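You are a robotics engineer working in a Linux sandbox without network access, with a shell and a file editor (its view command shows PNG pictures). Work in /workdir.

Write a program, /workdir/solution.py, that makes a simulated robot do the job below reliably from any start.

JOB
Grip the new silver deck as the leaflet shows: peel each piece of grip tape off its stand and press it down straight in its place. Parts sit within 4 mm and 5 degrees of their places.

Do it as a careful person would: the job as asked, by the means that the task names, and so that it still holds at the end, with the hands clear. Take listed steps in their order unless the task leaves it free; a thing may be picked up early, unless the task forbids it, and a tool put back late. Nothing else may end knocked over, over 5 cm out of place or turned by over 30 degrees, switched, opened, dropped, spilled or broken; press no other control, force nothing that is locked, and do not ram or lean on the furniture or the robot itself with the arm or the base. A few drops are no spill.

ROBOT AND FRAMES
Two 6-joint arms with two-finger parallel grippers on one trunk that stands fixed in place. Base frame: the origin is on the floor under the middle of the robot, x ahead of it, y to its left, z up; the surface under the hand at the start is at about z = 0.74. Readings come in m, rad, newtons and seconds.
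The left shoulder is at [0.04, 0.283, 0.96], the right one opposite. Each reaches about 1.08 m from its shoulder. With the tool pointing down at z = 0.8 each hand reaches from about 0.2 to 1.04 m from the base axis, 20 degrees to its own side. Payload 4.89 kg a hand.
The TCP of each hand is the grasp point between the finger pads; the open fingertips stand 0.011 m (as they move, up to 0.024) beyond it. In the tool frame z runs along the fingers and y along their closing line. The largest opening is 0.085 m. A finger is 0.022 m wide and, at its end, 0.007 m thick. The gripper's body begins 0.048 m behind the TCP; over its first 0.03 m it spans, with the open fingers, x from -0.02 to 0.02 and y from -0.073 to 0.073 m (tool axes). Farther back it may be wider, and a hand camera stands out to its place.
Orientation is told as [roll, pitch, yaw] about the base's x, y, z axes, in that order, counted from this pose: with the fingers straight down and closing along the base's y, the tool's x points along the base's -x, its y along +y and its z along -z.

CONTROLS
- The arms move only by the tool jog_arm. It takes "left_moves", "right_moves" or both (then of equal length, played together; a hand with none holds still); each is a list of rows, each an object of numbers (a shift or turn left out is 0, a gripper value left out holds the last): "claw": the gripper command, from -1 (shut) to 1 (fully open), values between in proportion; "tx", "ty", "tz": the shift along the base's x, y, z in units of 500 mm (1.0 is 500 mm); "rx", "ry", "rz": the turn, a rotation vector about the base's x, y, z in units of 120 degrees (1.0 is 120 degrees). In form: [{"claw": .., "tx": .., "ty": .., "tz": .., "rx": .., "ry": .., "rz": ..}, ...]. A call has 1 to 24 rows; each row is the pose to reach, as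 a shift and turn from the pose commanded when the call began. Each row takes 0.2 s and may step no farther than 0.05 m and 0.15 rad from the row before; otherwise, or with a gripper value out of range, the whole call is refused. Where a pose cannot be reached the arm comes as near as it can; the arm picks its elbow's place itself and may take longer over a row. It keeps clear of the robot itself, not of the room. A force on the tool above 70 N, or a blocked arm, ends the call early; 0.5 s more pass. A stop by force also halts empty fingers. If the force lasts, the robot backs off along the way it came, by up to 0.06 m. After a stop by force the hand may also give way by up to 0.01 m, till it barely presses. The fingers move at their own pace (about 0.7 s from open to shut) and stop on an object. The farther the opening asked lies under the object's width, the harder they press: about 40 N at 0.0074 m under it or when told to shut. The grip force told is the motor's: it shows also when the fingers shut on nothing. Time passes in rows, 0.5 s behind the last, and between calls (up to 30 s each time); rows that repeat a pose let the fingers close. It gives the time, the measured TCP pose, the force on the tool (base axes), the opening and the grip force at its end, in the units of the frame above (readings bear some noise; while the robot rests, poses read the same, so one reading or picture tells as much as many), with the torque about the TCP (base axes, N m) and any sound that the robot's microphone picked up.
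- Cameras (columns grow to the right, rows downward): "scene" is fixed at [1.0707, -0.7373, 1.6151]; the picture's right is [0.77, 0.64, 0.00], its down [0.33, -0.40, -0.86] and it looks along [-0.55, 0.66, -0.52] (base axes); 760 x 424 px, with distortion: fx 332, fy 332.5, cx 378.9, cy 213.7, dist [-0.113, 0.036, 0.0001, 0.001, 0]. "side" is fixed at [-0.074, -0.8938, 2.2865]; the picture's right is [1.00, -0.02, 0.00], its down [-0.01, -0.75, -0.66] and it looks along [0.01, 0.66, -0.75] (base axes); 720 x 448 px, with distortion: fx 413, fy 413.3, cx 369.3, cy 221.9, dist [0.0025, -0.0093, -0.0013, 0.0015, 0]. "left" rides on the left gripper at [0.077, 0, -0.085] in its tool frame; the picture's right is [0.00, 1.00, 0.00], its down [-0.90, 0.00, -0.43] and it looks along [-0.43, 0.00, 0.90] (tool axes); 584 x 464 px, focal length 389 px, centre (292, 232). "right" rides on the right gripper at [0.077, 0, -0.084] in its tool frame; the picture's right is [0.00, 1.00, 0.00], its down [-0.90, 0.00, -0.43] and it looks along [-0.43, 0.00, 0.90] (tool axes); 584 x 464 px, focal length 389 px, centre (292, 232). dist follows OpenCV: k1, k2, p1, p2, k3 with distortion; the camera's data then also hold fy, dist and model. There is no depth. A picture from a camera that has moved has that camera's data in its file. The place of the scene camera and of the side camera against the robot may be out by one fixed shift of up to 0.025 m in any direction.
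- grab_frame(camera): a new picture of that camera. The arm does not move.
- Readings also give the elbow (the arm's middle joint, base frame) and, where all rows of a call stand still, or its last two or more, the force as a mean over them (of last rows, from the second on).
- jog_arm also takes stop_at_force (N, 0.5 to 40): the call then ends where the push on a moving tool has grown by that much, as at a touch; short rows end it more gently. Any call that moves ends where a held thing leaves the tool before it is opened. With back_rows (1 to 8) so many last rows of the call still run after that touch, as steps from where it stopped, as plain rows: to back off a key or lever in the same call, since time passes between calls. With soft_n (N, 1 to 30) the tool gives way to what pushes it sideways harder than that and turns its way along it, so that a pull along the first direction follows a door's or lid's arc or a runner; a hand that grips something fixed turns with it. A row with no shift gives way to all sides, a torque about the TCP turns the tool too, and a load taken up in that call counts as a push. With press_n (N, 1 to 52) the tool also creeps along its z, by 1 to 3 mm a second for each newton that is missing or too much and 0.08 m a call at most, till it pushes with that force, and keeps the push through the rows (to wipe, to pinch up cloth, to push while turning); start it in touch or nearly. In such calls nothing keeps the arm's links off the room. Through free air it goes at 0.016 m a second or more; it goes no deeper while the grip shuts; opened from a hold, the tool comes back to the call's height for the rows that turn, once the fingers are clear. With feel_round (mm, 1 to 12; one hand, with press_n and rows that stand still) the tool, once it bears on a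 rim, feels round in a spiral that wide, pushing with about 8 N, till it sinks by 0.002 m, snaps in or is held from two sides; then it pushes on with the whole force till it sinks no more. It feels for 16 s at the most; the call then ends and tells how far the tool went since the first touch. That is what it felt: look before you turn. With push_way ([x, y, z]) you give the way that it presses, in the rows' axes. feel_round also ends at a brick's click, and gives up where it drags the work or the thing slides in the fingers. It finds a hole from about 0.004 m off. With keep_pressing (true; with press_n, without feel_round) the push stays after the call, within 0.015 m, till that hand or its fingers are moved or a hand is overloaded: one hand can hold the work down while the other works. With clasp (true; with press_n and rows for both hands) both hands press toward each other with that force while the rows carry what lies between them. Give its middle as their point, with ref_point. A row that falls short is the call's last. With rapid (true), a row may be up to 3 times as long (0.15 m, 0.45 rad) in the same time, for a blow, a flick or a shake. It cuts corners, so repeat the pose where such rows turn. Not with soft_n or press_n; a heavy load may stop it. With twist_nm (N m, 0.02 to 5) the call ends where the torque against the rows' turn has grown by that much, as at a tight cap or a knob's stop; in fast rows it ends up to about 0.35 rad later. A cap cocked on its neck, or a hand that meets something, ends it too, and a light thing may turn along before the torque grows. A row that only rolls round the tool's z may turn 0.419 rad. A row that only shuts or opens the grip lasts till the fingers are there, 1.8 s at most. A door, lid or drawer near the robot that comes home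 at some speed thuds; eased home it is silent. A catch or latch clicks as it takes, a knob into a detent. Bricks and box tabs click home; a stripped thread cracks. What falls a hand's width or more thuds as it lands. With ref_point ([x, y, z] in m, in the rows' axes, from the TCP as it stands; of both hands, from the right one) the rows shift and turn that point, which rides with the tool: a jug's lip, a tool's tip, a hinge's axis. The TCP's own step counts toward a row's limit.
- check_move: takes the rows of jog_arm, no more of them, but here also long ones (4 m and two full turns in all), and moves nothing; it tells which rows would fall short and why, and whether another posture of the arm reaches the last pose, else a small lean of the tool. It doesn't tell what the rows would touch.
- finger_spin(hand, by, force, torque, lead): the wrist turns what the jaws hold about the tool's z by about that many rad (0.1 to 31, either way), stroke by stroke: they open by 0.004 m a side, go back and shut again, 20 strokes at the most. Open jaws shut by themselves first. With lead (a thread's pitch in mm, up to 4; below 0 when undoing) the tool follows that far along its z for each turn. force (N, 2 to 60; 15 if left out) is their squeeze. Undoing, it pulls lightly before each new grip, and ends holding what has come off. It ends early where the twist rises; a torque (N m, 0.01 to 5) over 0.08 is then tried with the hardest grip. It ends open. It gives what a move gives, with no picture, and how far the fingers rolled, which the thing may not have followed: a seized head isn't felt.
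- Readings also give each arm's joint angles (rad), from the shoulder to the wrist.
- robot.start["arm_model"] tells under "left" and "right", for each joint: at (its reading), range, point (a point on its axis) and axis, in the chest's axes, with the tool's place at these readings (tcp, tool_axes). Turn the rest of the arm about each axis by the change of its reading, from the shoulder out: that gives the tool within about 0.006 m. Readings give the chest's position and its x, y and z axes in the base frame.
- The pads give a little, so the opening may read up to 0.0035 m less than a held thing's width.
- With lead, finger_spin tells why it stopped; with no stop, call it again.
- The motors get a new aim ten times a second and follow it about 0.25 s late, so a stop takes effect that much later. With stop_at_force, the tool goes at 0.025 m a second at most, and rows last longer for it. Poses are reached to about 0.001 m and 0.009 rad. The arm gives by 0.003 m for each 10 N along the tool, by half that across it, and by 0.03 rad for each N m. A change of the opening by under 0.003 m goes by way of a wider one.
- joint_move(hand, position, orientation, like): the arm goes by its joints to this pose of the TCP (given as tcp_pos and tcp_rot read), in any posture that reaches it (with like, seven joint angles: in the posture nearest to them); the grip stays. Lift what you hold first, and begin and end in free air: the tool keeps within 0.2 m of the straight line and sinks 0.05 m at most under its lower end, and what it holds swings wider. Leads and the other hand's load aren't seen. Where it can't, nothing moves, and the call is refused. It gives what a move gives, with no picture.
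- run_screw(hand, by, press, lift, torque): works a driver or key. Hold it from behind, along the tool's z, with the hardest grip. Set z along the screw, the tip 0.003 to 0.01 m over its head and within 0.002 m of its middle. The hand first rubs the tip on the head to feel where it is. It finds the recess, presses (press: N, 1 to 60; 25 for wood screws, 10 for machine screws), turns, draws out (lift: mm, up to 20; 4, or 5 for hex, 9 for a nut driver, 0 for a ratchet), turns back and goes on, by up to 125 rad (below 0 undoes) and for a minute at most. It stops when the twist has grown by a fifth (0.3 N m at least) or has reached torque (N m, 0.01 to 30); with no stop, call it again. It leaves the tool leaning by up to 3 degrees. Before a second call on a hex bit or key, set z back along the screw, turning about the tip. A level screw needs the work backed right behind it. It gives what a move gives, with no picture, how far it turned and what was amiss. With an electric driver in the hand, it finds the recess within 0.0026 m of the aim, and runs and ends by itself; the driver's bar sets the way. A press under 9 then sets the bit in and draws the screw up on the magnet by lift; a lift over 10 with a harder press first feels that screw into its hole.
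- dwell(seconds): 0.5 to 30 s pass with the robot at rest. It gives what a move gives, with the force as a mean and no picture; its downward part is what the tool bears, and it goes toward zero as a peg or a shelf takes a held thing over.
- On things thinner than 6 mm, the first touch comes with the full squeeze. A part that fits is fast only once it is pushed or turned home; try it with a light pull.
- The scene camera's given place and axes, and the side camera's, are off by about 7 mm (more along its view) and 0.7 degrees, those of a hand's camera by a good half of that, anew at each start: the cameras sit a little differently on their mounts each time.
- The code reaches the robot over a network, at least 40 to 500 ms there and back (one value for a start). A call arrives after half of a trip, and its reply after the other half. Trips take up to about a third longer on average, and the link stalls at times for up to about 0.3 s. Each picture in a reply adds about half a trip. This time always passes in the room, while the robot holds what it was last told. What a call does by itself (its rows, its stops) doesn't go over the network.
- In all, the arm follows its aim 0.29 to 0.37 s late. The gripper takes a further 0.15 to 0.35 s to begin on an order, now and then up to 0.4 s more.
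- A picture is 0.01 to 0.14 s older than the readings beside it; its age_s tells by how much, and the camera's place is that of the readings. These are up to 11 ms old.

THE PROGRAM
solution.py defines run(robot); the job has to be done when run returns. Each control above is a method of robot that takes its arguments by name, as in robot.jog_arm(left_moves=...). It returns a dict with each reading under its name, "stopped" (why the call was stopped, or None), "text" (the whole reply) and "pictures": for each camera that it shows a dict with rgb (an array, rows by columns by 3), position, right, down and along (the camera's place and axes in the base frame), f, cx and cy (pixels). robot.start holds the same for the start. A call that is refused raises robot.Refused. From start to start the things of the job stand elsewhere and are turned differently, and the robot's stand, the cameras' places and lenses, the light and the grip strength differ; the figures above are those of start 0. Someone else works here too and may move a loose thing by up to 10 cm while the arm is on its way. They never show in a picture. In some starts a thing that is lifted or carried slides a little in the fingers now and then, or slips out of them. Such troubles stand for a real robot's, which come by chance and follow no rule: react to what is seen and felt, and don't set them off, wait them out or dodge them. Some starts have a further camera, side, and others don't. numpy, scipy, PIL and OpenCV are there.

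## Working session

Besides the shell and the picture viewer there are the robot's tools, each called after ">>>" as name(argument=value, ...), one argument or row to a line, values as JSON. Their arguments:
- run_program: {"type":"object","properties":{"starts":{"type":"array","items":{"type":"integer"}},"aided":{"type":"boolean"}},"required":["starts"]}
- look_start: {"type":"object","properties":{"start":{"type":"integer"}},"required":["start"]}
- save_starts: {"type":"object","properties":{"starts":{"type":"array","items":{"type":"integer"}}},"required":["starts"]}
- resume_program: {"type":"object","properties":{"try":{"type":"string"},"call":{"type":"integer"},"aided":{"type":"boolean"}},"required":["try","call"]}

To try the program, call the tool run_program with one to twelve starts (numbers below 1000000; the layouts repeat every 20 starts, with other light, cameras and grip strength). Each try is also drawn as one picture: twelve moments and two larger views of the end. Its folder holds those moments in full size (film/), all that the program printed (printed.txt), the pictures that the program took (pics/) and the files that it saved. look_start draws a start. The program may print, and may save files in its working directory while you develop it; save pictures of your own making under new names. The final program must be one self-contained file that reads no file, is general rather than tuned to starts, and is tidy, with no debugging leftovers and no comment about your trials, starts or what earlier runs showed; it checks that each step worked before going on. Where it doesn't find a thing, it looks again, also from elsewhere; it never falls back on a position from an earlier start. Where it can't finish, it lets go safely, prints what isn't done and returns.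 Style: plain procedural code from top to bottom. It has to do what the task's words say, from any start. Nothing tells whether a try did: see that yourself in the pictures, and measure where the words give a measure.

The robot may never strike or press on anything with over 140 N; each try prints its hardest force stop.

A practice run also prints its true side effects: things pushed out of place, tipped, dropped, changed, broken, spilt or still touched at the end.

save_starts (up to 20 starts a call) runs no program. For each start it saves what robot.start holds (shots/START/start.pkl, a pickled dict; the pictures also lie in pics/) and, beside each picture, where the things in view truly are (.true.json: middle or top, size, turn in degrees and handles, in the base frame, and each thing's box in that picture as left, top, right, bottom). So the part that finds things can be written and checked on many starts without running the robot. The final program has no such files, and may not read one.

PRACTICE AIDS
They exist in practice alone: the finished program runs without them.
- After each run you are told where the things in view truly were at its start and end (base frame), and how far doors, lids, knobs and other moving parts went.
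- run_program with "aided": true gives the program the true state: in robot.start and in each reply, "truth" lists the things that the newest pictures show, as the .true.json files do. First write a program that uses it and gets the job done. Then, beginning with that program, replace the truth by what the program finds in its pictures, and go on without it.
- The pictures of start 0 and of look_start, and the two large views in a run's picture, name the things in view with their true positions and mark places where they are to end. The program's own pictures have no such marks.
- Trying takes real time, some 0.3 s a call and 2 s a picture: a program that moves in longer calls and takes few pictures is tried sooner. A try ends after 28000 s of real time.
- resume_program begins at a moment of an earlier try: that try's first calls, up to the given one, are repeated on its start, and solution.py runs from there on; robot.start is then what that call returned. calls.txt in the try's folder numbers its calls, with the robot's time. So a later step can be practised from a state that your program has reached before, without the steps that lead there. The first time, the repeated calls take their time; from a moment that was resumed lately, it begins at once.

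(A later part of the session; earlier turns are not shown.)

```bash
cd /workdir; ls; ls runs; cat dev/lib.py; cat runs/011*/printed.txt | head -150
```

```text
dev
pics
runs
shots
solution.py
start0
tmp
002_start1
003_start0
004_start0
005_start0
006_start0
007_start0
008_start0
009_start0
010_start0
011_start0
import numpy as np, cv2, pickle
from scipy.spatial.transform import Rotation as Rot
DOWN = np.diag([-1.0, 1.0, -1.0])
CMD = {}
LAST = {}
def init(robot):
    for h in ('left','right'):
        CMD[h] = [np.array(robot.start[h+'_tcp_pos'],float), Rot.from_euler('xyz', robot.start[h+'_tcp_rot'])]
    LAST.update(robot.start)
def move(robot, hand, pos, rpy=(0,0,0), claw=None, step=0.04, astep=0.13, hold=0, **kw):
    pos=np.array(pos,float); R=Rot.from_euler('xyz',rpy)
    while True:
        p0,R0=CMD[hand]
        d=pos-p0; rv=(R*R0.inv()).as_rotvec()
        n=max(1,int(np.ceil(max(np.linalg.norm(d)/step,np.linalg.norm(rv)/astep))))
        m=min(n,24-hold)
        rows=[]
        for i in list(range(1,m+1))+[m]*hold:
            t=d*i/n/0.5; r=rv*i/n/np.radians(120)
            row=dict(tx=t[0],ty=t[1],tz=t[2],rx=r[0],ry=r[1],rz=r[2])
            if claw is not None: row['claw']=claw
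            rows.append({k:float(v) for k,v in row.items()})
        r=robot.jog_arm(**{hand+'_moves':rows},**kw)
        LAST.update(r)
        CMD[hand]=[p0+d*m/n, Rot.from_rotvec(rv*m/n)*R0]
        if r['stopped']:
            CMD[hand]=[np.array(r[hand+'_tcp_pos'],float), Rot.from_euler('xyz', r[hand+'_tcp_rot'])]
            print('stopped',r['stopped']); return r
        if np.linalg.norm(np.array(r[hand+'_tcp_pos'])-CMD[hand][0])>0.008 and 'press_n' not in kw:
            print('SHORT',CMD[hand][0],r[hand+'_tcp_pos'],[l for l in r['text'].split('\n') if 'reach' in l or 'row' in l])
            CMD[hand]=[np.array(r[hand+'_tcp_pos'],float), Rot.from_euler('xyz', r[hand+'_tcp_rot'])]
            return r
        if m==n: return r
def show(r,hand,tag=''):
    print(tag, r['clock'], r[hand+'_tcp_pos'], r[hand+'_tcp_rot'], 'F',r[hand+'_force'],'T',r[hand+'_wrist_torque'],'w',r[hand+'_grip_width'],r[hand+'_finger_force'], r['stopped'])
def snap(robot,cam,name):
    r=robot.grab_frame(camera=cam)
    p=r['pictures'][cam]
    cv2.imwrite(name+'.png',p['rgb'][:,:,::-1])
    pickle.dump(r,open(name+'.pkl','wb'))
    return p

def cam_to_tcp(cam, rpy):
    R=Rot.from_euler('xyz',rpy).as_matrix()@DOWN
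    return np.array(cam)-R@np.array([0.077,0,-0.085])
def claw_for(w): return float(np.clip(w/0.085*2-1,-1,1))
def tr(r,name,near=None):
    L=[t for t in r.get('truth',[]) if name in t['name']]
    if near is not None: L=sorted(L,key=lambda t:np.linalg.norm(np.array(t['centre'][:2])-near))[:1]
    for t in L: print('    truth',t['name'],t['centre'],t['size'],'yaw',t['yaw'],'tilt',t['tilt'],t['foot_top_z'])
def here(hand): return CMD[hand][0].copy(), CMD[hand][1].as_euler('xyz')
def pinch_rot(alpha, side=1, yaw=0):
    a=np.radians(alpha)
    z=np.array([np.cos(a),0,-np.sin(a)]); y=side*np.array([np.sin(a),0,np.cos(a)]); x=np.cross(y,z)
    return Rot.from_euler('z',yaw)*Rot.from_matrix(np.stack([x,y,z],1)@DOWN)
def tipmove(robot,hand,tip,alpha,side=1,yaw=0,**kw):
    R=pinch_rot(alpha,side,yaw); z=R.as_matrix()@DOWN[:,2]
    return move(robot,hand,np.array(tip)-0.024*z,R.as_euler('xyz'),**kw)
def watch(robot,cam,pitch=-0.9):
    R=Rot.from_euler('z',np.pi/2)*Rot.from_euler('y',pitch)
    rpy=R.as_euler('xyz')
    move(robot,'right',cam_to_tcp(cam,rpy),rpy)
def axes(heading,slope,skew,side):
    h=np.array([np.cos(heading),np.sin(heading),0]);g=np.radians(slope);b=np.radians(skew)
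    u=h*np.cos(g)-np.array([0,0,np.sin(g)]); n=h*np.sin(g)+np.array([0,0,np.cos(g)])
    z=u*np.cos(b)+np.cross(n,u)*np.sin(b); y=side*n
    return np.stack([np.cross(y,z),y,z],1)
def tm(robot,hand,tip,A,**kw):
    return move(robot,hand,np.array(tip)-0.024*A[:,2],Rot.from_matrix(A@DOWN).as_euler('xyz'),**kw)
def span(L,h): return np.sqrt(L*L-h*h)-np.interp(h/L,[0.1,0.25,0.37,0.5,0.73,0.85],[2.2,3.8,4.3,3.6,0.9,0.2])/1000
A in F [-0.1, -0.6, -0.3] [0.27, 0.11, -0.03] w 0.0303    truth black grip tape strip [0.572, 0.367, 0.812] [0.078, 0.025, 0.001] yaw -90.0 tilt 0 [0.811, 0.813]
A shut F [0.0, 0.7, -0.2] [0.11, 0.07, -0.07] w 0.0006    truth black grip tape strip [0.572, 0.367, 0.817] [0.078, 0.025, 0.001] yaw -90.0 tilt 0 [0.811, 0.822]
A p14 F [0.2, 0.3, 0.7] None w 0.0006    truth black grip tape strip [0.572, 0.366, 0.823] [0.078, 0.025, 0.001] yaw -90.0 tilt 15 [0.809, 0.836]
A p32 F [0.3, 0.4, 0.1] None w 0.0006    truth black grip tape strip [0.572, 0.365, 0.831] [0.078, 0.025, 0.001] yaw -90.0 tilt 36 [0.806, 0.856]
A p55 F [0.5, 0.4, -0.1] None w 0.0006    truth black grip tape strip [0.573, 0.365, 0.845] [0.078, 0.025, 0.001] yaw -91.0 tilt 59 [0.812, 0.879]
A p100 F [0.3, 0.1, -0.5] None w 0.0006    truth black grip tape strip [0.572, 0.362, 0.888] [0.078, 0.025, 0.001] yaw -90.0 tilt 68 [0.852, 0.924]
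A hang F [0.6, -0.6, 0.3] [0.28, -0.05, -0.06] w 0.0006    truth black grip tape strip [0.72, 0.206, 0.823] [0.078, 0.025, 0.001] yaw -89.0 tilt 65 [0.789, 0.858]
A touch F [-0.3, 0.4, -0.1] [0.28, -0.08, -0.22] w 0.0006    truth black grip tape strip [0.72, 0.205, 0.818] [0.078, 0.025, 0.001] yaw -89.0 tilt 65 [0.783, 0.852]
A l0.85 F [-1.0, -0.1, -0.3] None w 0.0006    truth black grip tape strip [0.72, 0.216, 0.814] [0.078, 0.025, 0.001] yaw -90.0 tilt 61 [0.78, 0.847]
A l0.75 F [-0.2, -0.5, -0.3] None w 0.0006    truth black grip tape strip [0.72, 0.22, 0.81] [0.078, 0.025, 0.001] yaw -90.0 tilt 51 [0.78, 0.841]
A l0.6 F [0.4, -0.4, -0.1] None w 0.0006    truth black grip tape strip [0.721, 0.223, 0.805] [0.078, 0.025, 0.001] yaw -90.0 tilt 45 [0.78, 0.831]
A l0.45 F [-0.3, 0.3, -0.2] None w 0.0006    truth black grip tape strip [0.72, 0.225, 0.801] [0.078, 0.025, 0.001] yaw -90.0 tilt 35 [0.78, 0.822]
A l0.3 F [0.4, 0.9, 0.6] None w 0.0006    truth black grip tape strip [0.72, 0.227, 0.796] [0.078, 0.025, 0.001] yaw -90.0 tilt 19 [0.78, 0.812]
A l0.2 F [1.6, 1.6, 0.4] None w 0.0006    truth black grip tape strip [0.72, 0.227, 0.791] [0.078, 0.025, 0.001] yaw -90.0 tilt 4 [0.776, 0.806]
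A open F [0.2, -0.7, 0.3] [0.1, 0.03, -0.18] w 0.0101    truth black grip tape strip [0.72, 0.23, 0.792] [0.078, 0.025, 0.001] yaw -89.0 tilt 16 [0.78, 0.804]
A out F [-0.4, -0.4, 0.2] None w 0.0101    truth black grip tape strip [0.72, 0.232, 0.781] [0.078, 0.025, 0.001] yaw -89.0 tilt 1 [0.78, 0.782]
A up F [0.4, 0.7, 0.4] None w 0.0001    truth black grip tape strip [0.72, 0.232, 0.781] [0.078, 0.025, 0.001] yaw -89.0 tilt 1 [0.78, 0.782]
B in F [-0.4, -0.5, -0.3] [0.07, -0.14, 0.21] w 0.0299    truth black grip tape strip [0.57, 0.272, 0.812] [0.078, 0.025, 0.001] yaw -90.0 tilt 0 [0.811, 0.813]
B shut F [0.5, 0.2, 0.1] [-0.07, -0.13, -0.04] w 0.0007    truth black grip tape strip [0.57, 0.272, 0.817] [0.078, 0.025, 0.001] yaw -90.0 tilt 0 [0.811, 0.822]
B p14 F [-0.4, -1.0, 0.1] None w 0.0007    truth black grip tape strip [0.57, 0.271, 0.822] [0.078, 0.025, 0.001] yaw -90.0 tilt 14 [0.809, 0.836]
B p32 F [0.7, 0.0, -0.8] None w 0.0007    truth black grip tape strip [0.57, 0.27, 0.83] [0.078, 0.025, 0.001] yaw -90.0 tilt 35 [0.806, 0.855]
B p55 F [-1.4, 0.5, -0.3] None w 0.0007    truth black grip tape strip [0.57, 0.27, 0.845] [0.078, 0.025, 0.001] yaw -90.0 tilt 58 [0.812, 0.879]
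B p100 F [0.3, 1.0, 0.2] None w 0.0007    truth black grip tape strip [0.57, 0.267, 0.888] [0.078, 0.025, 0.001] yaw -90.0 tilt 68 [0.852, 0.924]
B hang F [-0.7, 1.1, -0.3] [-0.05, -0.14, 0.11] w 0.0007    truth black grip tape strip [0.783, 0.206, 0.823] [0.078, 0.025, 0.001] yaw -91.0 tilt 65 [0.788, 0.857]
B touch F [0.1, -1.0, -0.4] [0.07, -0.22, 0.22] w 0.0007    truth black grip tape strip [0.783, 0.206, 0.817] [0.078, 0.025, 0.001] yaw -91.0 tilt 65 [0.783, 0.852]
B l0.85 F [0.1, 0.3, 0.5] None w 0.0007    truth black grip tape strip [0.783, 0.215, 0.814] [0.078, 0.025, 0.001] yaw -90.0 tilt 61 [0.78, 0.847]
B l0.75 F [-0.4, 0.6, 0.1] None w 0.0007    truth black grip tape strip [0.782, 0.219, 0.81] [0.078, 0.025, 0.001] yaw -90.0 tilt 51 [0.78, 0.84]
B l0.6 F [-0.3, -1.0, 0.6] None w 0.0007    truth black grip tape strip [0.782, 0.223, 0.806] [0.078, 0.025, 0.001] yaw -90.0 tilt 40 [0.78, 0.831]
B l0.45 F [-0.3, 0.8, -0.5] None w 0.0007    truth black grip tape strip [0.782, 0.224, 0.801] [0.078, 0.025, 0.001] yaw -90.0 tilt 31 [0.78, 0.822]
B l0.3 F [0.3, -0.2, -0.2] None w 0.0007    truth black grip tape strip [0.783, 0.226, 0.796] [0.078, 0.025, 0.001] yaw -90.0 tilt 22 [0.78, 0.813]
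B l0.2 F [1.5, 0.1, -0.4] None w 0.0007    truth black grip tape strip [0.783, 0.227, 0.793] [0.078, 0.025, 0.001] yaw -90.0 tilt 6 [0.78, 0.806]
B open F [1.0, 0.6, -0.1] [0.17, -0.15, 0.11] w 0.0101    truth black grip tape strip [0.782, 0.227, 0.79] [0.078, 0.025, 0.001] yaw -90.0 tilt 13 [0.78, 0.8]
B out F [0.0, -0.6, -0.5] None w 0.0101    truth black grip tape strip [0.782, 0.229, 0.781] [0.078, 0.025, 0.001] yaw -90.0 tilt 1 [0.78, 0.782]
B up F [0.4, -0.7, 0.4] None w 0.0    truth black grip tape strip [0.782, 0.229, 0.781] [0.078, 0.025, 0.001] yaw -90.0 tilt 1 [0.78, 0.782]
C in F [-0.7, -1.0, 0.0] [0.24, 0.18, 0.23] w 0.03    truth blue grip tape heel piece [0.571, -0.112, 0.811] [0.06, 0.094, 0.001] yaw -90.0 tilt 0 [0.809, 0.813]
C shut F [-0.2, 0.1, 0.3] [0.41, -0.04, 0.27] w 0.0007    truth blue grip tape heel piece [0.572, -0.112, 0.816] [0.06, 0.094, 0.001] yaw -90.0 tilt 0 [0.811, 0.821]
C p14 F [-0.1, -0.5, -0.6] None w 0.0007    truth blue grip tape heel piece [0.573, -0.112, 0.823] [0.06, 0.094, 0.001] yaw -90.0 tilt 8 [0.811, 0.834]
C p32 F [-0.7, 0.3, 1.2] None w 0.0007    truth blue grip tape heel piece [0.576, -0.112, 0.832] [0.06, 0.094, 0.001] yaw -90.0 tilt 26 [0.809, 0.854]
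C p55 F [0.1, -0.5, 0.7] None w 0.0007    truth blue grip tape heel piece [0.577, -0.112, 0.843] [0.06, 0.094, 0.001] yaw -90.0 tilt 47 [0.809, 0.878]
C p100 F [-0.7, 0.1, 0.6] None w 0.0007    truth blue grip tape heel piece [0.569, -0.112, 0.878] [0.06, 0.094, 0.001] yaw -90.0 tilt 73 [0.834, 0.922]
C hang F [0.5, 0.3, 0.1] [0.19, -0.17, -0.17] w 0.0007    truth blue grip tape heel piece [0.777, 0.155, 0.828] [0.06, 0.094, 0.001] yaw -90.0 tilt 71 [0.785, 0.871]
C touch F [-0.2, 0.2, -0.2] [0.01, -0.02, -0.17] w 0.0007    truth blue grip tape heel piece [0.777, 0.155, 0.822] [0.06, 0.094, 0.001] yaw -90.0 tilt 69 [0.779, 0.865]
C l0.85 F [-0.5, 1.7, 0.3] None w 0.0007    truth blue grip tape heel piece [0.773, 0.155, 0.819] [0.06, 0.094, 0.001] yaw -90.0 tilt 61 [0.779, 0.859]
C l0.75 F [-0.6, 0.0, -0.4] None w 0.0007    truth blue grip tape heel piece [0.769, 0.155, 0.815] [0.06, 0.094, 0.001] yaw -90.0 tilt 52 [0.779, 0.851]
C l0.6 F [-0.3, 0.0, 0.1] None w 0.0007    truth blue grip tape heel piece [0.764, 0.155, 0.809] [0.06, 0.094, 0.001] yaw -90.0 tilt 41 [0.779, 0.839]
C l0.45 F [0.3, 0.1, 0.0] None w 0.0007    truth blue grip tape heel piece [0.761, 0.155, 0.804] [0.06, 0.094, 0.001] yaw -90.0 tilt 32 [0.78, 0.827]
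C l0.3 F [-0.5, -0.7, 0.4] None w 0.0007    truth blue grip tape heel piece [0.759, 0.155, 0.798] [0.06, 0.094, 0.001] yaw -90.0 tilt 16 [0.78, 0.816]
C l0.2 F [-0.8, -1.1, 0.8] None w 0.0007    truth blue grip tape heel piece [0.757, 0.155, 0.794] [0.06, 0.094, 0.001] yaw -90.0 tilt 10 [0.78, 0.807]
C open F [-0.4, 0.7, -0.8] [0.27, 0.16, 0.03] w 0.0099    truth blue grip tape heel piece [0.755, 0.155, 0.792] [0.06, 0.094, 0.001] yaw -90.0 tilt 12 [0.78, 0.804]
C out F [0.2, -0.2, -0.2] None w 0.0099    truth blue grip tape heel piece [0.753, 0.155, 0.781] [0.06, 0.094, 0.001] yaw -90.0 tilt 1 [0.78, 0.782]
C up F [-0.1, 0.3, 0.0] None w 0.0    truth blue grip tape heel piece [0.753, 0.155, 0.781] [0.06, 0.094, 0.001] yaw -90.0 tilt 1 [0.78, 0.782]
D in F [-0.2, 0.4, -0.1] [0.08, 0.02, 0.01] w 0.0299    truth black grip tape chevron [0.571, 0.173, 0.811] [0.06, 0.094, 0.001] yaw -90.0 tilt 0 [0.809, 0.813]
D shut F [-0.3, 0.4, -0.3] [0.02, -0.09, 0.1] w 0.0008    truth black grip tape chevron [0.572, 0.172, 0.817] [0.06, 0.094, 0.001] yaw -90.0 tilt 0 [0.809, 0.825]
D p14 F [0.3, -1.3, 0.0] None w 0.0008    truth black grip tape chevron [0.574, 0.172, 0.825] [0.06, 0.094, 0.001] yaw -90.0 tilt 11 [0.811, 0.839]
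D p32 F [1.0, 0.0, -0.3] None w 0.0008    truth black grip tape chevron [0.577, 0.173, 0.834] [0.06, 0.094, 0.001] yaw -90.0 tilt 27 [0.807, 0.861]
D p55 F [-0.5, 0.1, 0.5] None w 0.0008    truth black grip tape chevron [0.577, 0.173, 0.844] [0.06, 0.094, 0.001] yaw -90.0 tilt 47 [0.804, 0.884]
D p100 F [0.4, -0.2, -0.4] None w 0.0008    truth black grip tape chevron [0.568, 0.173, 0.878] [0.06, 0.094, 0.001] yaw -90.0 tilt 71 [0.828, 0.929]
D hang F [-0.7, 0.2, 0.4] [0.11, 0.0, -0.16] w 0.0008    truth black grip tape chevron [0.78, 0.107, 0.828] [0.06, 0.094, 0.001] yaw -90.0 tilt 69 [0.779, 0.878]
D touch F [0.0, 0.0, -0.3] [0.27, -0.12, 0.2] w 0.0008    truth black grip tape chevron [0.78, 0.107, 0.823] [0.06, 0.094, 0.001] yaw -90.0 tilt 69 [0.773, 0.872]
D l0.85 F [-0.4, 0.5, 0.5] None w 0.0008    truth black grip tape chevron [0.77, 0.108, 0.819] [0.06, 0.094, 0.001] yaw -90.0 tilt 62 [0.772, 0.866]
D l0.75 F [-0.1, -0.1, 0.5] None w 0.0008    truth black grip tape chevron [0.767, 0.107, 0.816] [0.06, 0.094, 0.001] yaw -90.0 tilt 52 [0.773, 0.858]
D l0.6 F [-0.6, 0.6, 0.4] None w 0.0008    truth black grip tape chevron [0.764, 0.107, 0.811] [0.06, 0.094, 0.001] yaw -90.0 tilt 41 [0.776, 0.846]
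D l0.45 F [-0.1, -0.6, 0.6] None w 0.0008    truth black grip tape chevron [0.762, 0.107, 0.806] [0.06, 0.094, 0.001] yaw -90.0 tilt 32 [0.779, 0.834]
D l0.3 F [-0.1, 0.4, -0.9] None w 0.0008    truth black grip tape chevron [0.76, 0.107, 0.801] [0.06, 0.094, 0.001] yaw -90.0 tilt 17 [0.779, 0.823]
D l0.2 F [0.3, 0.4, 0.4] None w 0.0008    truth black grip tape chevron [0.759, 0.107, 0.797] [0.06, 0.094, 0.001] yaw -90.0 tilt 7 [0.779, 0.815]
D back2 F [4.8, -0.5, -0.8] [4.36, -0.72, -0.85] w 0.0008    truth black grip tape chevron [0.758, 0.107, 0.797] [0.06, 0.094, 0.001] yaw -90.0 tilt 9 [0.779, 0.815]
D back5 F [1.0, -0.8, -0.2] [1.53, -0.57, -0.34] w 0.0008    truth black grip tape chevron [0.754, 0.108, 0.797] [0.06, 0.094, 0.001] yaw -90.0 tilt 12 [0.78, 0.814]
D side3 F [-0.3, -1.0, -0.1] [0.07, -1.13, -0.11] w 0.0008    truth black grip tape chevron [0.753, 0.11, 0.797] [0.06, 0.094, 0.001] yaw -90.0 tilt 5 [0.78, 0.814]
D home F [-5.6, 5.1, 5.6] [-5.09, 4.83, 4.93] w 0.0008    truth black grip tape chevron [0.755, 0.109, 0.797] [0.06, 0.094, 0.001] yaw -90.0 tilt 0 [0.776, 0.817]
D open F [1.4, -0.4, 0.5] [-0.11, 0.0, 0.08] w 0.0098    truth black grip tape chevron [0.753, 0.109, 0.796] [0.06, 0.094, 0.001] yaw -90.0 tilt 4 [0.779, 0.814]
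D out F [0.5, -0.1, 0.1] None w 0.0098    truth black grip tape chevron [0.747, 0.109, 0.78] [0.06, 0.094, 0.001] yaw -90.0 tilt 0 [0.78, 0.781]
D up F [0.8, 0.8, -0.1] None w 0.0    truth black grip tape chevron [0.747, 0.109, 0.78] [0.06, 0.094, 0.001] yaw -90.0 tilt 0 [0.78, 0.781]
```

```bash
cd /workdir; cat dev/bundle0.py; cat dev/geo.py; cat dev/mont.py; cat dev/kin.py; sed -n '/^def run/,$p' solution.py
```

```text
import sys; sys.path.insert(0,'/workdir/dev')
from geo import *
from scipy.spatial.transform import Rotation as Rot
from scipy.optimize import least_squares
np.set_printoptions(precision=2,suppress=True,linewidth=170)
DOWN=np.diag([-1.,1,-1])
files=[f'005_start0/{n}' for n in 'd0 d1 d2 t0 t1 t2 t3 t4 t5'.split()]+[f'004_start0/{n}' for n in 't0 t1 t2'.split()]+['003_start0/a2','003_start0/a3','006_start0/g0','008_start0/gl','008_start0/fl','009_start0/il','009_start0/al','008_start0/el']
V=[]
for f in files:
    p,r=load(f'runs/{f}.pkl')
    R=np.stack([p['right'],p['down'],p['along']],1); u,_,vt=np.linalg.svd(R); R=u@vt
    sn,cs=np.sin(np.radians(25.5)),np.cos(np.radians(25.5)); MR=np.array([[0,1,0],[-cs,0,-sn],[-sn,0,cs]]).T
    T=R@MR.T; t=p['position']-T@np.array([0.0769,0,-0.08465])
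    w={'006':0.07,'008':0.001,'009':0.001}.get(f[:3],0.0853) if f[-2:]!='il' else 0.01
    V.append(dict(R=R,p=np.array(p['position']),g=cv2.GaussianBlur(np.log(p['rgb'][...,1].astype(np.float32)+20),(0,0),0.7),rgb=p['rgb'],w=w,T=T,t=t,name=f))
P0=dict(tx=0,ty=0,tz=0,rx=0,ry=0,rz=0,f=389,hx=47,hy=30,d=13.5,zt=811.8,droop=3,sl=39,sw=12.5,w0=8.8,w1=11.7,s1=18,s2=-19.5,dx=751,dy=192,dyaw=0,dw=51,pi=19,pl=90,pa=20,pb=60,pbx=35,pc=82,pcx=33,ptx=28,fe=-411,ff=-453,ffx=40)
kinds=['near','far','chev','toe','chev','heel','chev']; ys=[367,272,171,77,-17,-111,-205]
for i,y in enumerate(ys): P0[f'x{i}']=571;P0[f'y{i}']=y;P0[f'a{i}']=0
def outline(k,P):
    hx,hy,d=P['hx'],P['hy'],P['d']
    if k=='chev': return np.array([(-hx,hy),(0,hy-d),(hx,hy),(hx,d-hy),(0,-hy),(-hx,d-hy)])
    if k=='heel': return np.array([(-hx,hy),(hx,hy),(hx,d-hy),(0,-hy),(-hx,d-hy)])
    if k=='toe': return np.array([(-hx,hy),(0,hy-d),(hx,hy),(hx,-hy),(-hx,-hy)])
    l,w=P['sl'],P['sw']
    o=np.array([(w,-l),(-w,-l),(-w,P['s2']),(w-P['w1'],P['s1']),(w-P['w0'],l),(w,l)])
    if k=='near': return o
    if k=='far': return (o*[-1,1])[::-1]
    h=np.array([(P['pi'],0),(P['pi'],P['pl']),(P['ptx'],P['pl']),(P['pcx'],P['pc']),(P['pbx'],P['pb']),(P['dw'],P['pa']),(P['dw'],P['fe']),(P['ffx'],P['ff'])])
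    return np.vstack([(h*[-1,1])[::-1],h])
def samples(P):
    pts=[];nrm=[];ids=[]
    for i,k in enumerate(kinds+['deck']):
        o=outline(k,P); o0=outline(k,P0)
        for j in range(len(o)-(k=='deck')):
            a,b=o[j],o[(j+1)%len(o)]; n=max(2,int(np.linalg.norm(o0[(j+1)%len(o)]-o0[j])/3))
            q=a+(b-a)*((np.arange(n)+1)/(n+1))[:,None]; t=(b-a)/np.linalg.norm(b-a); nn=np.array([-t[1],t[0]])
            x,y,yaw=(P['dx'],P['dy'],P['dyaw']) if k=='deck' else (P[f'x{i}'],P[f'y{i}'],P[f'a{i}'])
            c,s=np.cos(np.radians(yaw)),np.sin(np.radians(yaw)); R=np.array([[c,-s],[s,c]])
            if k=='deck': z=np.full(n,780.)
            else:
                over=np.clip(((q[:,1]-5) if k in('near','far') else (-13.6-q[:,0]))/33.5,0,1); z=P['zt']-P['droop']*over**1.5
            pts.append(np.c_[q@R.T+[x,y],z]); nrm.append(np.tile(np.r_[R@nn,0],(n,1))); ids+= [i]*n
    return np.vstack(pts)/1000,np.vstack(nrm),np.array(ids)
def proj(v,P,X):
    R=v['R']@Rot.from_rotvec(np.radians([P['rx'],P['ry'],P['rz']])).as_matrix(); p=v['p']+v['R']@np.array([P['tx'],P['ty'],P['tz']])/1000
    c=(X-p)@R; return P['f']*c[:,:2]/np.maximum(c[:,2:],1e-3)+[291.5,231.5]
def fmask(v,P):
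    m=np.zeros((464,584),np.uint8); w=v['w']*1000; tip=np.interp(w,[0,25,40,50,60,70,85.3],[24,23.9,22.5,21,18.8,16.1,11])
    for s in (1,-1):
        for hull in ([(0,0,11),(0,7.5,11),(37,0,11),(37,12,11)],[(36,-1,14),(36,14,14),(43,28,14),(87,55,20),(87,-w/2,20)]):
            X=np.array([(sx*x,s*(w/2+e),tip-d) for d,e,x in hull for sx in (1,-1)])/1000
            cv2.fillConvexPoly(m,cv2.convexHull(np.int32(np.round(proj(v,P,X@v['T'].T+v['t'])))),1)
    return m
P=dict(P0)
for it,Rng in enumerate([22,16,10,6,4,3,3]):
    X,N,ids=samples(P); obs=[]
    for v in V:
        uv=proj(v,P,X); Tn=np.cross([0,0,1],N); t2=proj(v,P,X+Tn*1e-3)-uv; t2/=np.linalg.norm(t2,axis=1,keepdims=True)+1e-9
        n2=np.c_[-t2[:,1],t2[:,0]]; n2*=np.sign(((proj(v,P,X+N*1e-3)-uv)*n2).sum(1))[:,None]
        m=cv2.dilate(fmask(v,P),np.ones((2*Rng+5,)*2,np.uint8))
        ok=(uv[:,0]>Rng)&(uv[:,0]<583-Rng)&(uv[:,1]>Rng)&(uv[:,1]<463-Rng)
        ok[ok]&=m[np.int32(uv[ok,1]),np.int32(uv[ok,0])]==0
        if v['name'][:3] in('008','009'): ok&=ids!=2
        idx=np.nonzero(ok)[0]; s=np.arange(-Rng-1,Rng+1.01,0.5)
        pr=0
        for o in (-1.5,0,1.5):
            q=(uv[idx,None]+n2[idx,None]*s[None,:,None]+t2[idx,None]*o).astype(np.float32); pr=pr+cv2.remap(v['g'],q[...,0],q[...,1],cv2.INTER_CUBIC)/3
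        gr=(pr[:,2:]-pr[:,:-2])*np.where(ids[idx]==len(kinds),-1,1)[:,None]
        k=np.argmax(gr[:,1:-1],1)+1; a,b,c=[gr[np.arange(len(k)),k+j] for j in(-1,0,1)]
        off=s[k+1]+0.25*np.clip((a-c)/(a-2*b+c-1e-9),-1,1); good=(b>0.06)&(b>=a)&(b>=c)
        obs.append((idx[good],(uv[idx]+n2[idx]*off[:,None])[good],n2[idx][good]))
    keys=[k for k in P if it>=3 or k in 'tx ty tz rx ry rz dx dy'.split() or (it>=1 and k[0] in 'xy' and k[1:].isdigit() and k not in('y1_',))]
    def res(x):
        Q=dict(P);Q.update(zip(keys,x)); X=samples(Q)[0]
        return np.concatenate([((proj(v,Q,X[i])-u)*n).sum(1) for v,(i,u,n) in zip(V,obs)]+[[0.05*(Q[k]-P0[k]) for k in keys]])
    r=least_squares(res,[P[k] for k in keys],loss='cauchy',f_scale=max(0.5,Rng/5),max_nfev=15); P.update(zip(keys,r.x)); print(it,len(r.fun),np.median(np.abs(r.fun)))
print({k:round(float(v),2) for k,v in P.items()})
X=samples(P)[0]; ims=[]
for v,(i,u,n) in zip(V,obs):
    e=((proj(v,P,X[i])-u)*n).sum(1); print(v['name'],len(e),np.median(np.abs(e)).round(2),end='; ')
    im=np.ascontiguousarray(v['rgb'][...,::-1]); 
    for q in proj(v,P,X):
        if np.abs(q).max()<2000: cv2.circle(im,tuple(np.int32(q*16)),10,(0,255,0),-1,cv2.LINE_AA,4)
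    cv2.drawContours(im,cv2.findContours(fmask(v,P),0,1)[0],-1,(0,255,255),1); ims.append(im)
cv2.imwrite('tmp/x.png',np.vstack([np.hstack([ims[i] for i in row]) for row in [(2,3,12),(14,15,17)]]))
import numpy as np, cv2, pickle
def load(path):
    r=pickle.load(open(path,'rb')); return list(r['pictures'].values())[0], r
def project(p,P):
    d=np.asarray(P,float)-p['position']
    z=d@p['along']
    return np.stack([p['f']*(d@p['right'])/z+p['cx'], p['f']*(d@p['down'])/z+p['cy']],-1)
def back(p,uv,z):
    uv=np.asarray(uv,float)
    d=p['along']+((uv[...,0:1]-p['cx'])*p['right']+(uv[...,1:2]-p['cy'])*p['down'])/p['f']
    return p['position']+d*((z-p['position'][2])/d[...,2:3])
def ortho(p,z,x0,x1,y0,y1,res=0.0005):
    # rows: x from x1 down to x0; cols: y from y1 down to y0
    xs=np.arange(x1,x0,-res); ys=np.arange(y1,y0,-res)
    X,Y=np.meshgrid(xs,ys,indexing='ij')
    uv=project(p,np.stack([X,Y,np.full_like(X,z)],-1)).astype(np.float32)-0.5
    return cv2.remap(p['rgb'],uv[...,0],uv[...,1],cv2.INTER_CUBIC)
import sys,cv2,numpy as np
d=sys.argv[1]; names=sys.argv[2:]
ims=[]
for n in names:
    im=cv2.imread(f'{d}/{n}.png')[::-1,::-1]
    im=np.ascontiguousarray(np.clip(255*(im/255.)**0.7*1.1,0,255).astype(np.uint8))
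    cv2.putText(im,n,(250,20),0,0.6,(0,255,255),2); ims.append(im)
c=3 if len(ims)>4 else 2
while len(ims)%c: ims.append(np.zeros_like(ims[0]))
cv2.imwrite('/workdir/tmp/x.png',np.vstack([np.hstack(ims[i:i+c]) for i in range(0,len(ims),c)]))
import numpy as np, pickle
from scipy.spatial.transform import Rotation as Rot
from scipy.spatial.transform import Slerp
M=pickle.load(open('/workdir/shots/0/start.pkl','rb'))['arm_model']
IDX=[0,1,3,4,5,6]
def fk(hand,q):
    m=M[hand]; R=np.eye(3); t=np.array([0,0,0.96]); ax=[];pt=[]
    for k,i in enumerate(IDX):
        a=np.array(m['axis'][i]);a=a/np.linalg.norm(a); p=np.array(m['point'][i])
        ax.append(R@a); pt.append(R@p+t)
        Ri=Rot.from_rotvec(a*(q[k]-m['at'][i])).as_matrix()
        t=t+R@(p-Ri@p); R=R@Ri
    return R@np.array(m['tcp'])+t, R@np.array(m['tool_axes']).T, np.array(ax), np.array(pt)
def q0(hand): return np.array([M[hand]['at'][i] for i in IDX])
def ik(hand,p,R,q):
    q=q.copy()
    for _ in range(40):
        pp,RR,ax,pt=fk(hand,q)
        e=np.r_[p-pp,0.3*Rot.from_matrix(R@RR.T).as_rotvec()]
        if np.linalg.norm(e)<1e-5: break
        J=np.vstack([np.cross(ax,pp-pt).T,0.3*ax.T])
        d=np.linalg.solve(J.T@J+1e-5*np.eye(6),J.T@e); q+=d*min(1,0.2/np.abs(d).max()); q[2]=max(q[2],0.035)
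    return q,np.linalg.norm(e)
def follow(hand,q,p,R,n=12):
    p0,R0,_,_=fk(hand,q); rv=Rot.from_matrix(R@R0.T).as_rotvec()
    for i in range(1,n+1): q,e=ik(hand,p0+(p-p0)*i/n,Rot.from_rotvec(rv*i/n).as_matrix()@R0,q)
    return q,e
def pinch(heading,slope,skew,side):
    h=np.array([np.cos(heading),np.sin(heading),0]);g=np.radians(slope);b=np.radians(skew)
    u=h*np.cos(g)-np.array([0,0,np.sin(g)]); n=h*np.sin(g)+np.array([0,0,np.cos(g)])
    z=u*np.cos(b)+np.cross(n,u)*np.sin(b); y=side*n
    return np.stack([np.cross(y,z),y,z],1)
def run(robot):
    init(robot)
    def job(tag,name,tab,end,L,heading,skew,side,err=0,drag=False,shots=''):
        u=np.array([np.cos(heading),np.sin(heading),0]); up=np.array([0,0,1.]); tab=np.array([*tab,0.8126]); end=np.array([*end,0.7805])
        near=[tab[:2]+u[:2]*0.04]
        def rep(t,r):
            print(tag,t,'F',r['left_force'],r.get('left_mean force'),'w',r['left_grip_width'],end=''); tr(r,name,near[0])
            if t in shots.split(): snap(robot,'left',tag+t+'l'); snap(robot,'right',tag+t+'r')
        A=lambda s:axes(heading,s,skew,side)
        g=tab+u*0.012+up*0.0025
        tm(robot,'left',g-u*0.035+up*0.1,A(40),claw=claw_for(0.03))
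        tm(robot,'left',g-A(25)[:,2]*0.03,A(25))
        rep('in',tm(robot,'left',g,A(25),step=0.008,hold=2))
        rep('shut',tm(robot,'left',g,A(25),claw=-1,hold=6))
        for a,h,s in [(14,14,35),(19,32,45),(27,55,50),(35,100,50)]:
            rep(f'p{h}',tm(robot,'left',tab+u*a/1000+up*h/1000,A(s),step=0.004))
        near[0]=end[:2]-u[:2]*0.04
        watch(robot,[0.74,-0.06,0.86]) if tag=='A' else None
        hang=0.028 if L>0.07 else 0.022
        tm(robot,'left',end-u*(hang+err)+up*0.13,A(45),step=0.025)
        rep('hang',tm(robot,'left',end-u*(hang+err)+up*(L*0.93+0.005),A(45),step=0.01,hold=4))
        rep('touch',tm(robot,'left',end-u*(hang+err)+up*(L*0.92),A(45),step=0.002,hold=2))
        for f,s in [(0.85,45),(0.75,45),(0.6,47),(0.45,50),(0.3,53),(0.2,55)]:
            r=tm(robot,'left',end-u*span(L,L*f)+up*L*f,A(s),step=0.003); rep(f'l{f}',r)
        p=end-u*span(L,L*0.2)+up*L*0.2
        if drag:
            v=np.cross(up,u)
            for nm,d in [('back2',-u*0.002),('back5',-u*0.005),('side3',-u*0.005+v*0.003),('home',0*u)]:
                rep(nm,tm(robot,'left',p+d,A(55),step=0.001,hold=3))
        rep('open',tm(robot,'left',p,A(55),claw=claw_for(0.01),hold=6))
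        rep('out',tm(robot,'left',p-u*0.025,A(55),step=0.003))
        rep('up',tm(robot,'left',p-u*0.025+up*0.06,A(55),claw=-1))
        tm(robot,'left',p-u*0.025+up*0.12,A(55))
    watch(robot,[0.57,0.1,0.89])
    job('A','strip',(0.5685+0.008,0.3665+0.039),(0.716+0.008,0.193),0.066,-np.pi/2,25,-1,shots='in shut hang l0.2 up')
    job('B','strip',(0.5736-0.008,0.2716+0.039),(0.786-0.008,0.193),0.066,-np.pi/2,25,-1,shots='in l0.2 up')
    watch(robot,[0.66,-0.3,1.05]); move(robot,'right',[0.5,-0.5,1.05])
    job('C','heel',(0.524,-0.1113+0.002),(0.798,0.156+0.002),0.082,0,0,1,err=0.005)
    job('D','black grip tape chevron',(0.524,0.1705+0.002),(0.798,0.1055+0.002),0.082,0,0,1,drag=True)
```

```bash
cd /workdir; ls runs/011*; python3 dev/mont.py runs/011_start0 Ahangl Al0.2l Aupl Ahangr Al0.2r Aupr; cp tmp/x.png tmp/x1.png; python3 dev/mont.py runs/011_start0 Ainl Ashutl Binl Bl0.2l Bupl Bl0.2r; cp tmp/x.png tmp/x2.png
```

```text
Ahangl.pkl
Ahangl.png
Ahangr.pkl
Ahangr.png
Ainl.pkl
Ainl.png
Ainr.pkl
Ainr.png
Al0.2l.pkl
Al0.2l.png
Al0.2r.pkl
Al0.2r.png
Ashutl.pkl
Ashutl.png
Ashutr.pkl
Ashutr.png
Aupl.pkl
Aupl.png
Aupr.pkl
Aupr.png
Binl.pkl
Binl.png
Binr.pkl
Binr.png
Bl0.2l.pkl
Bl0.2l.png
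Bl0.2r.pkl
Bl0.2r.png
Bupl.pkl
Bupl.png
Bupr.pkl
Bupr.png
calls.txt
film
film.png
pics
printed.txt
solution.py
```

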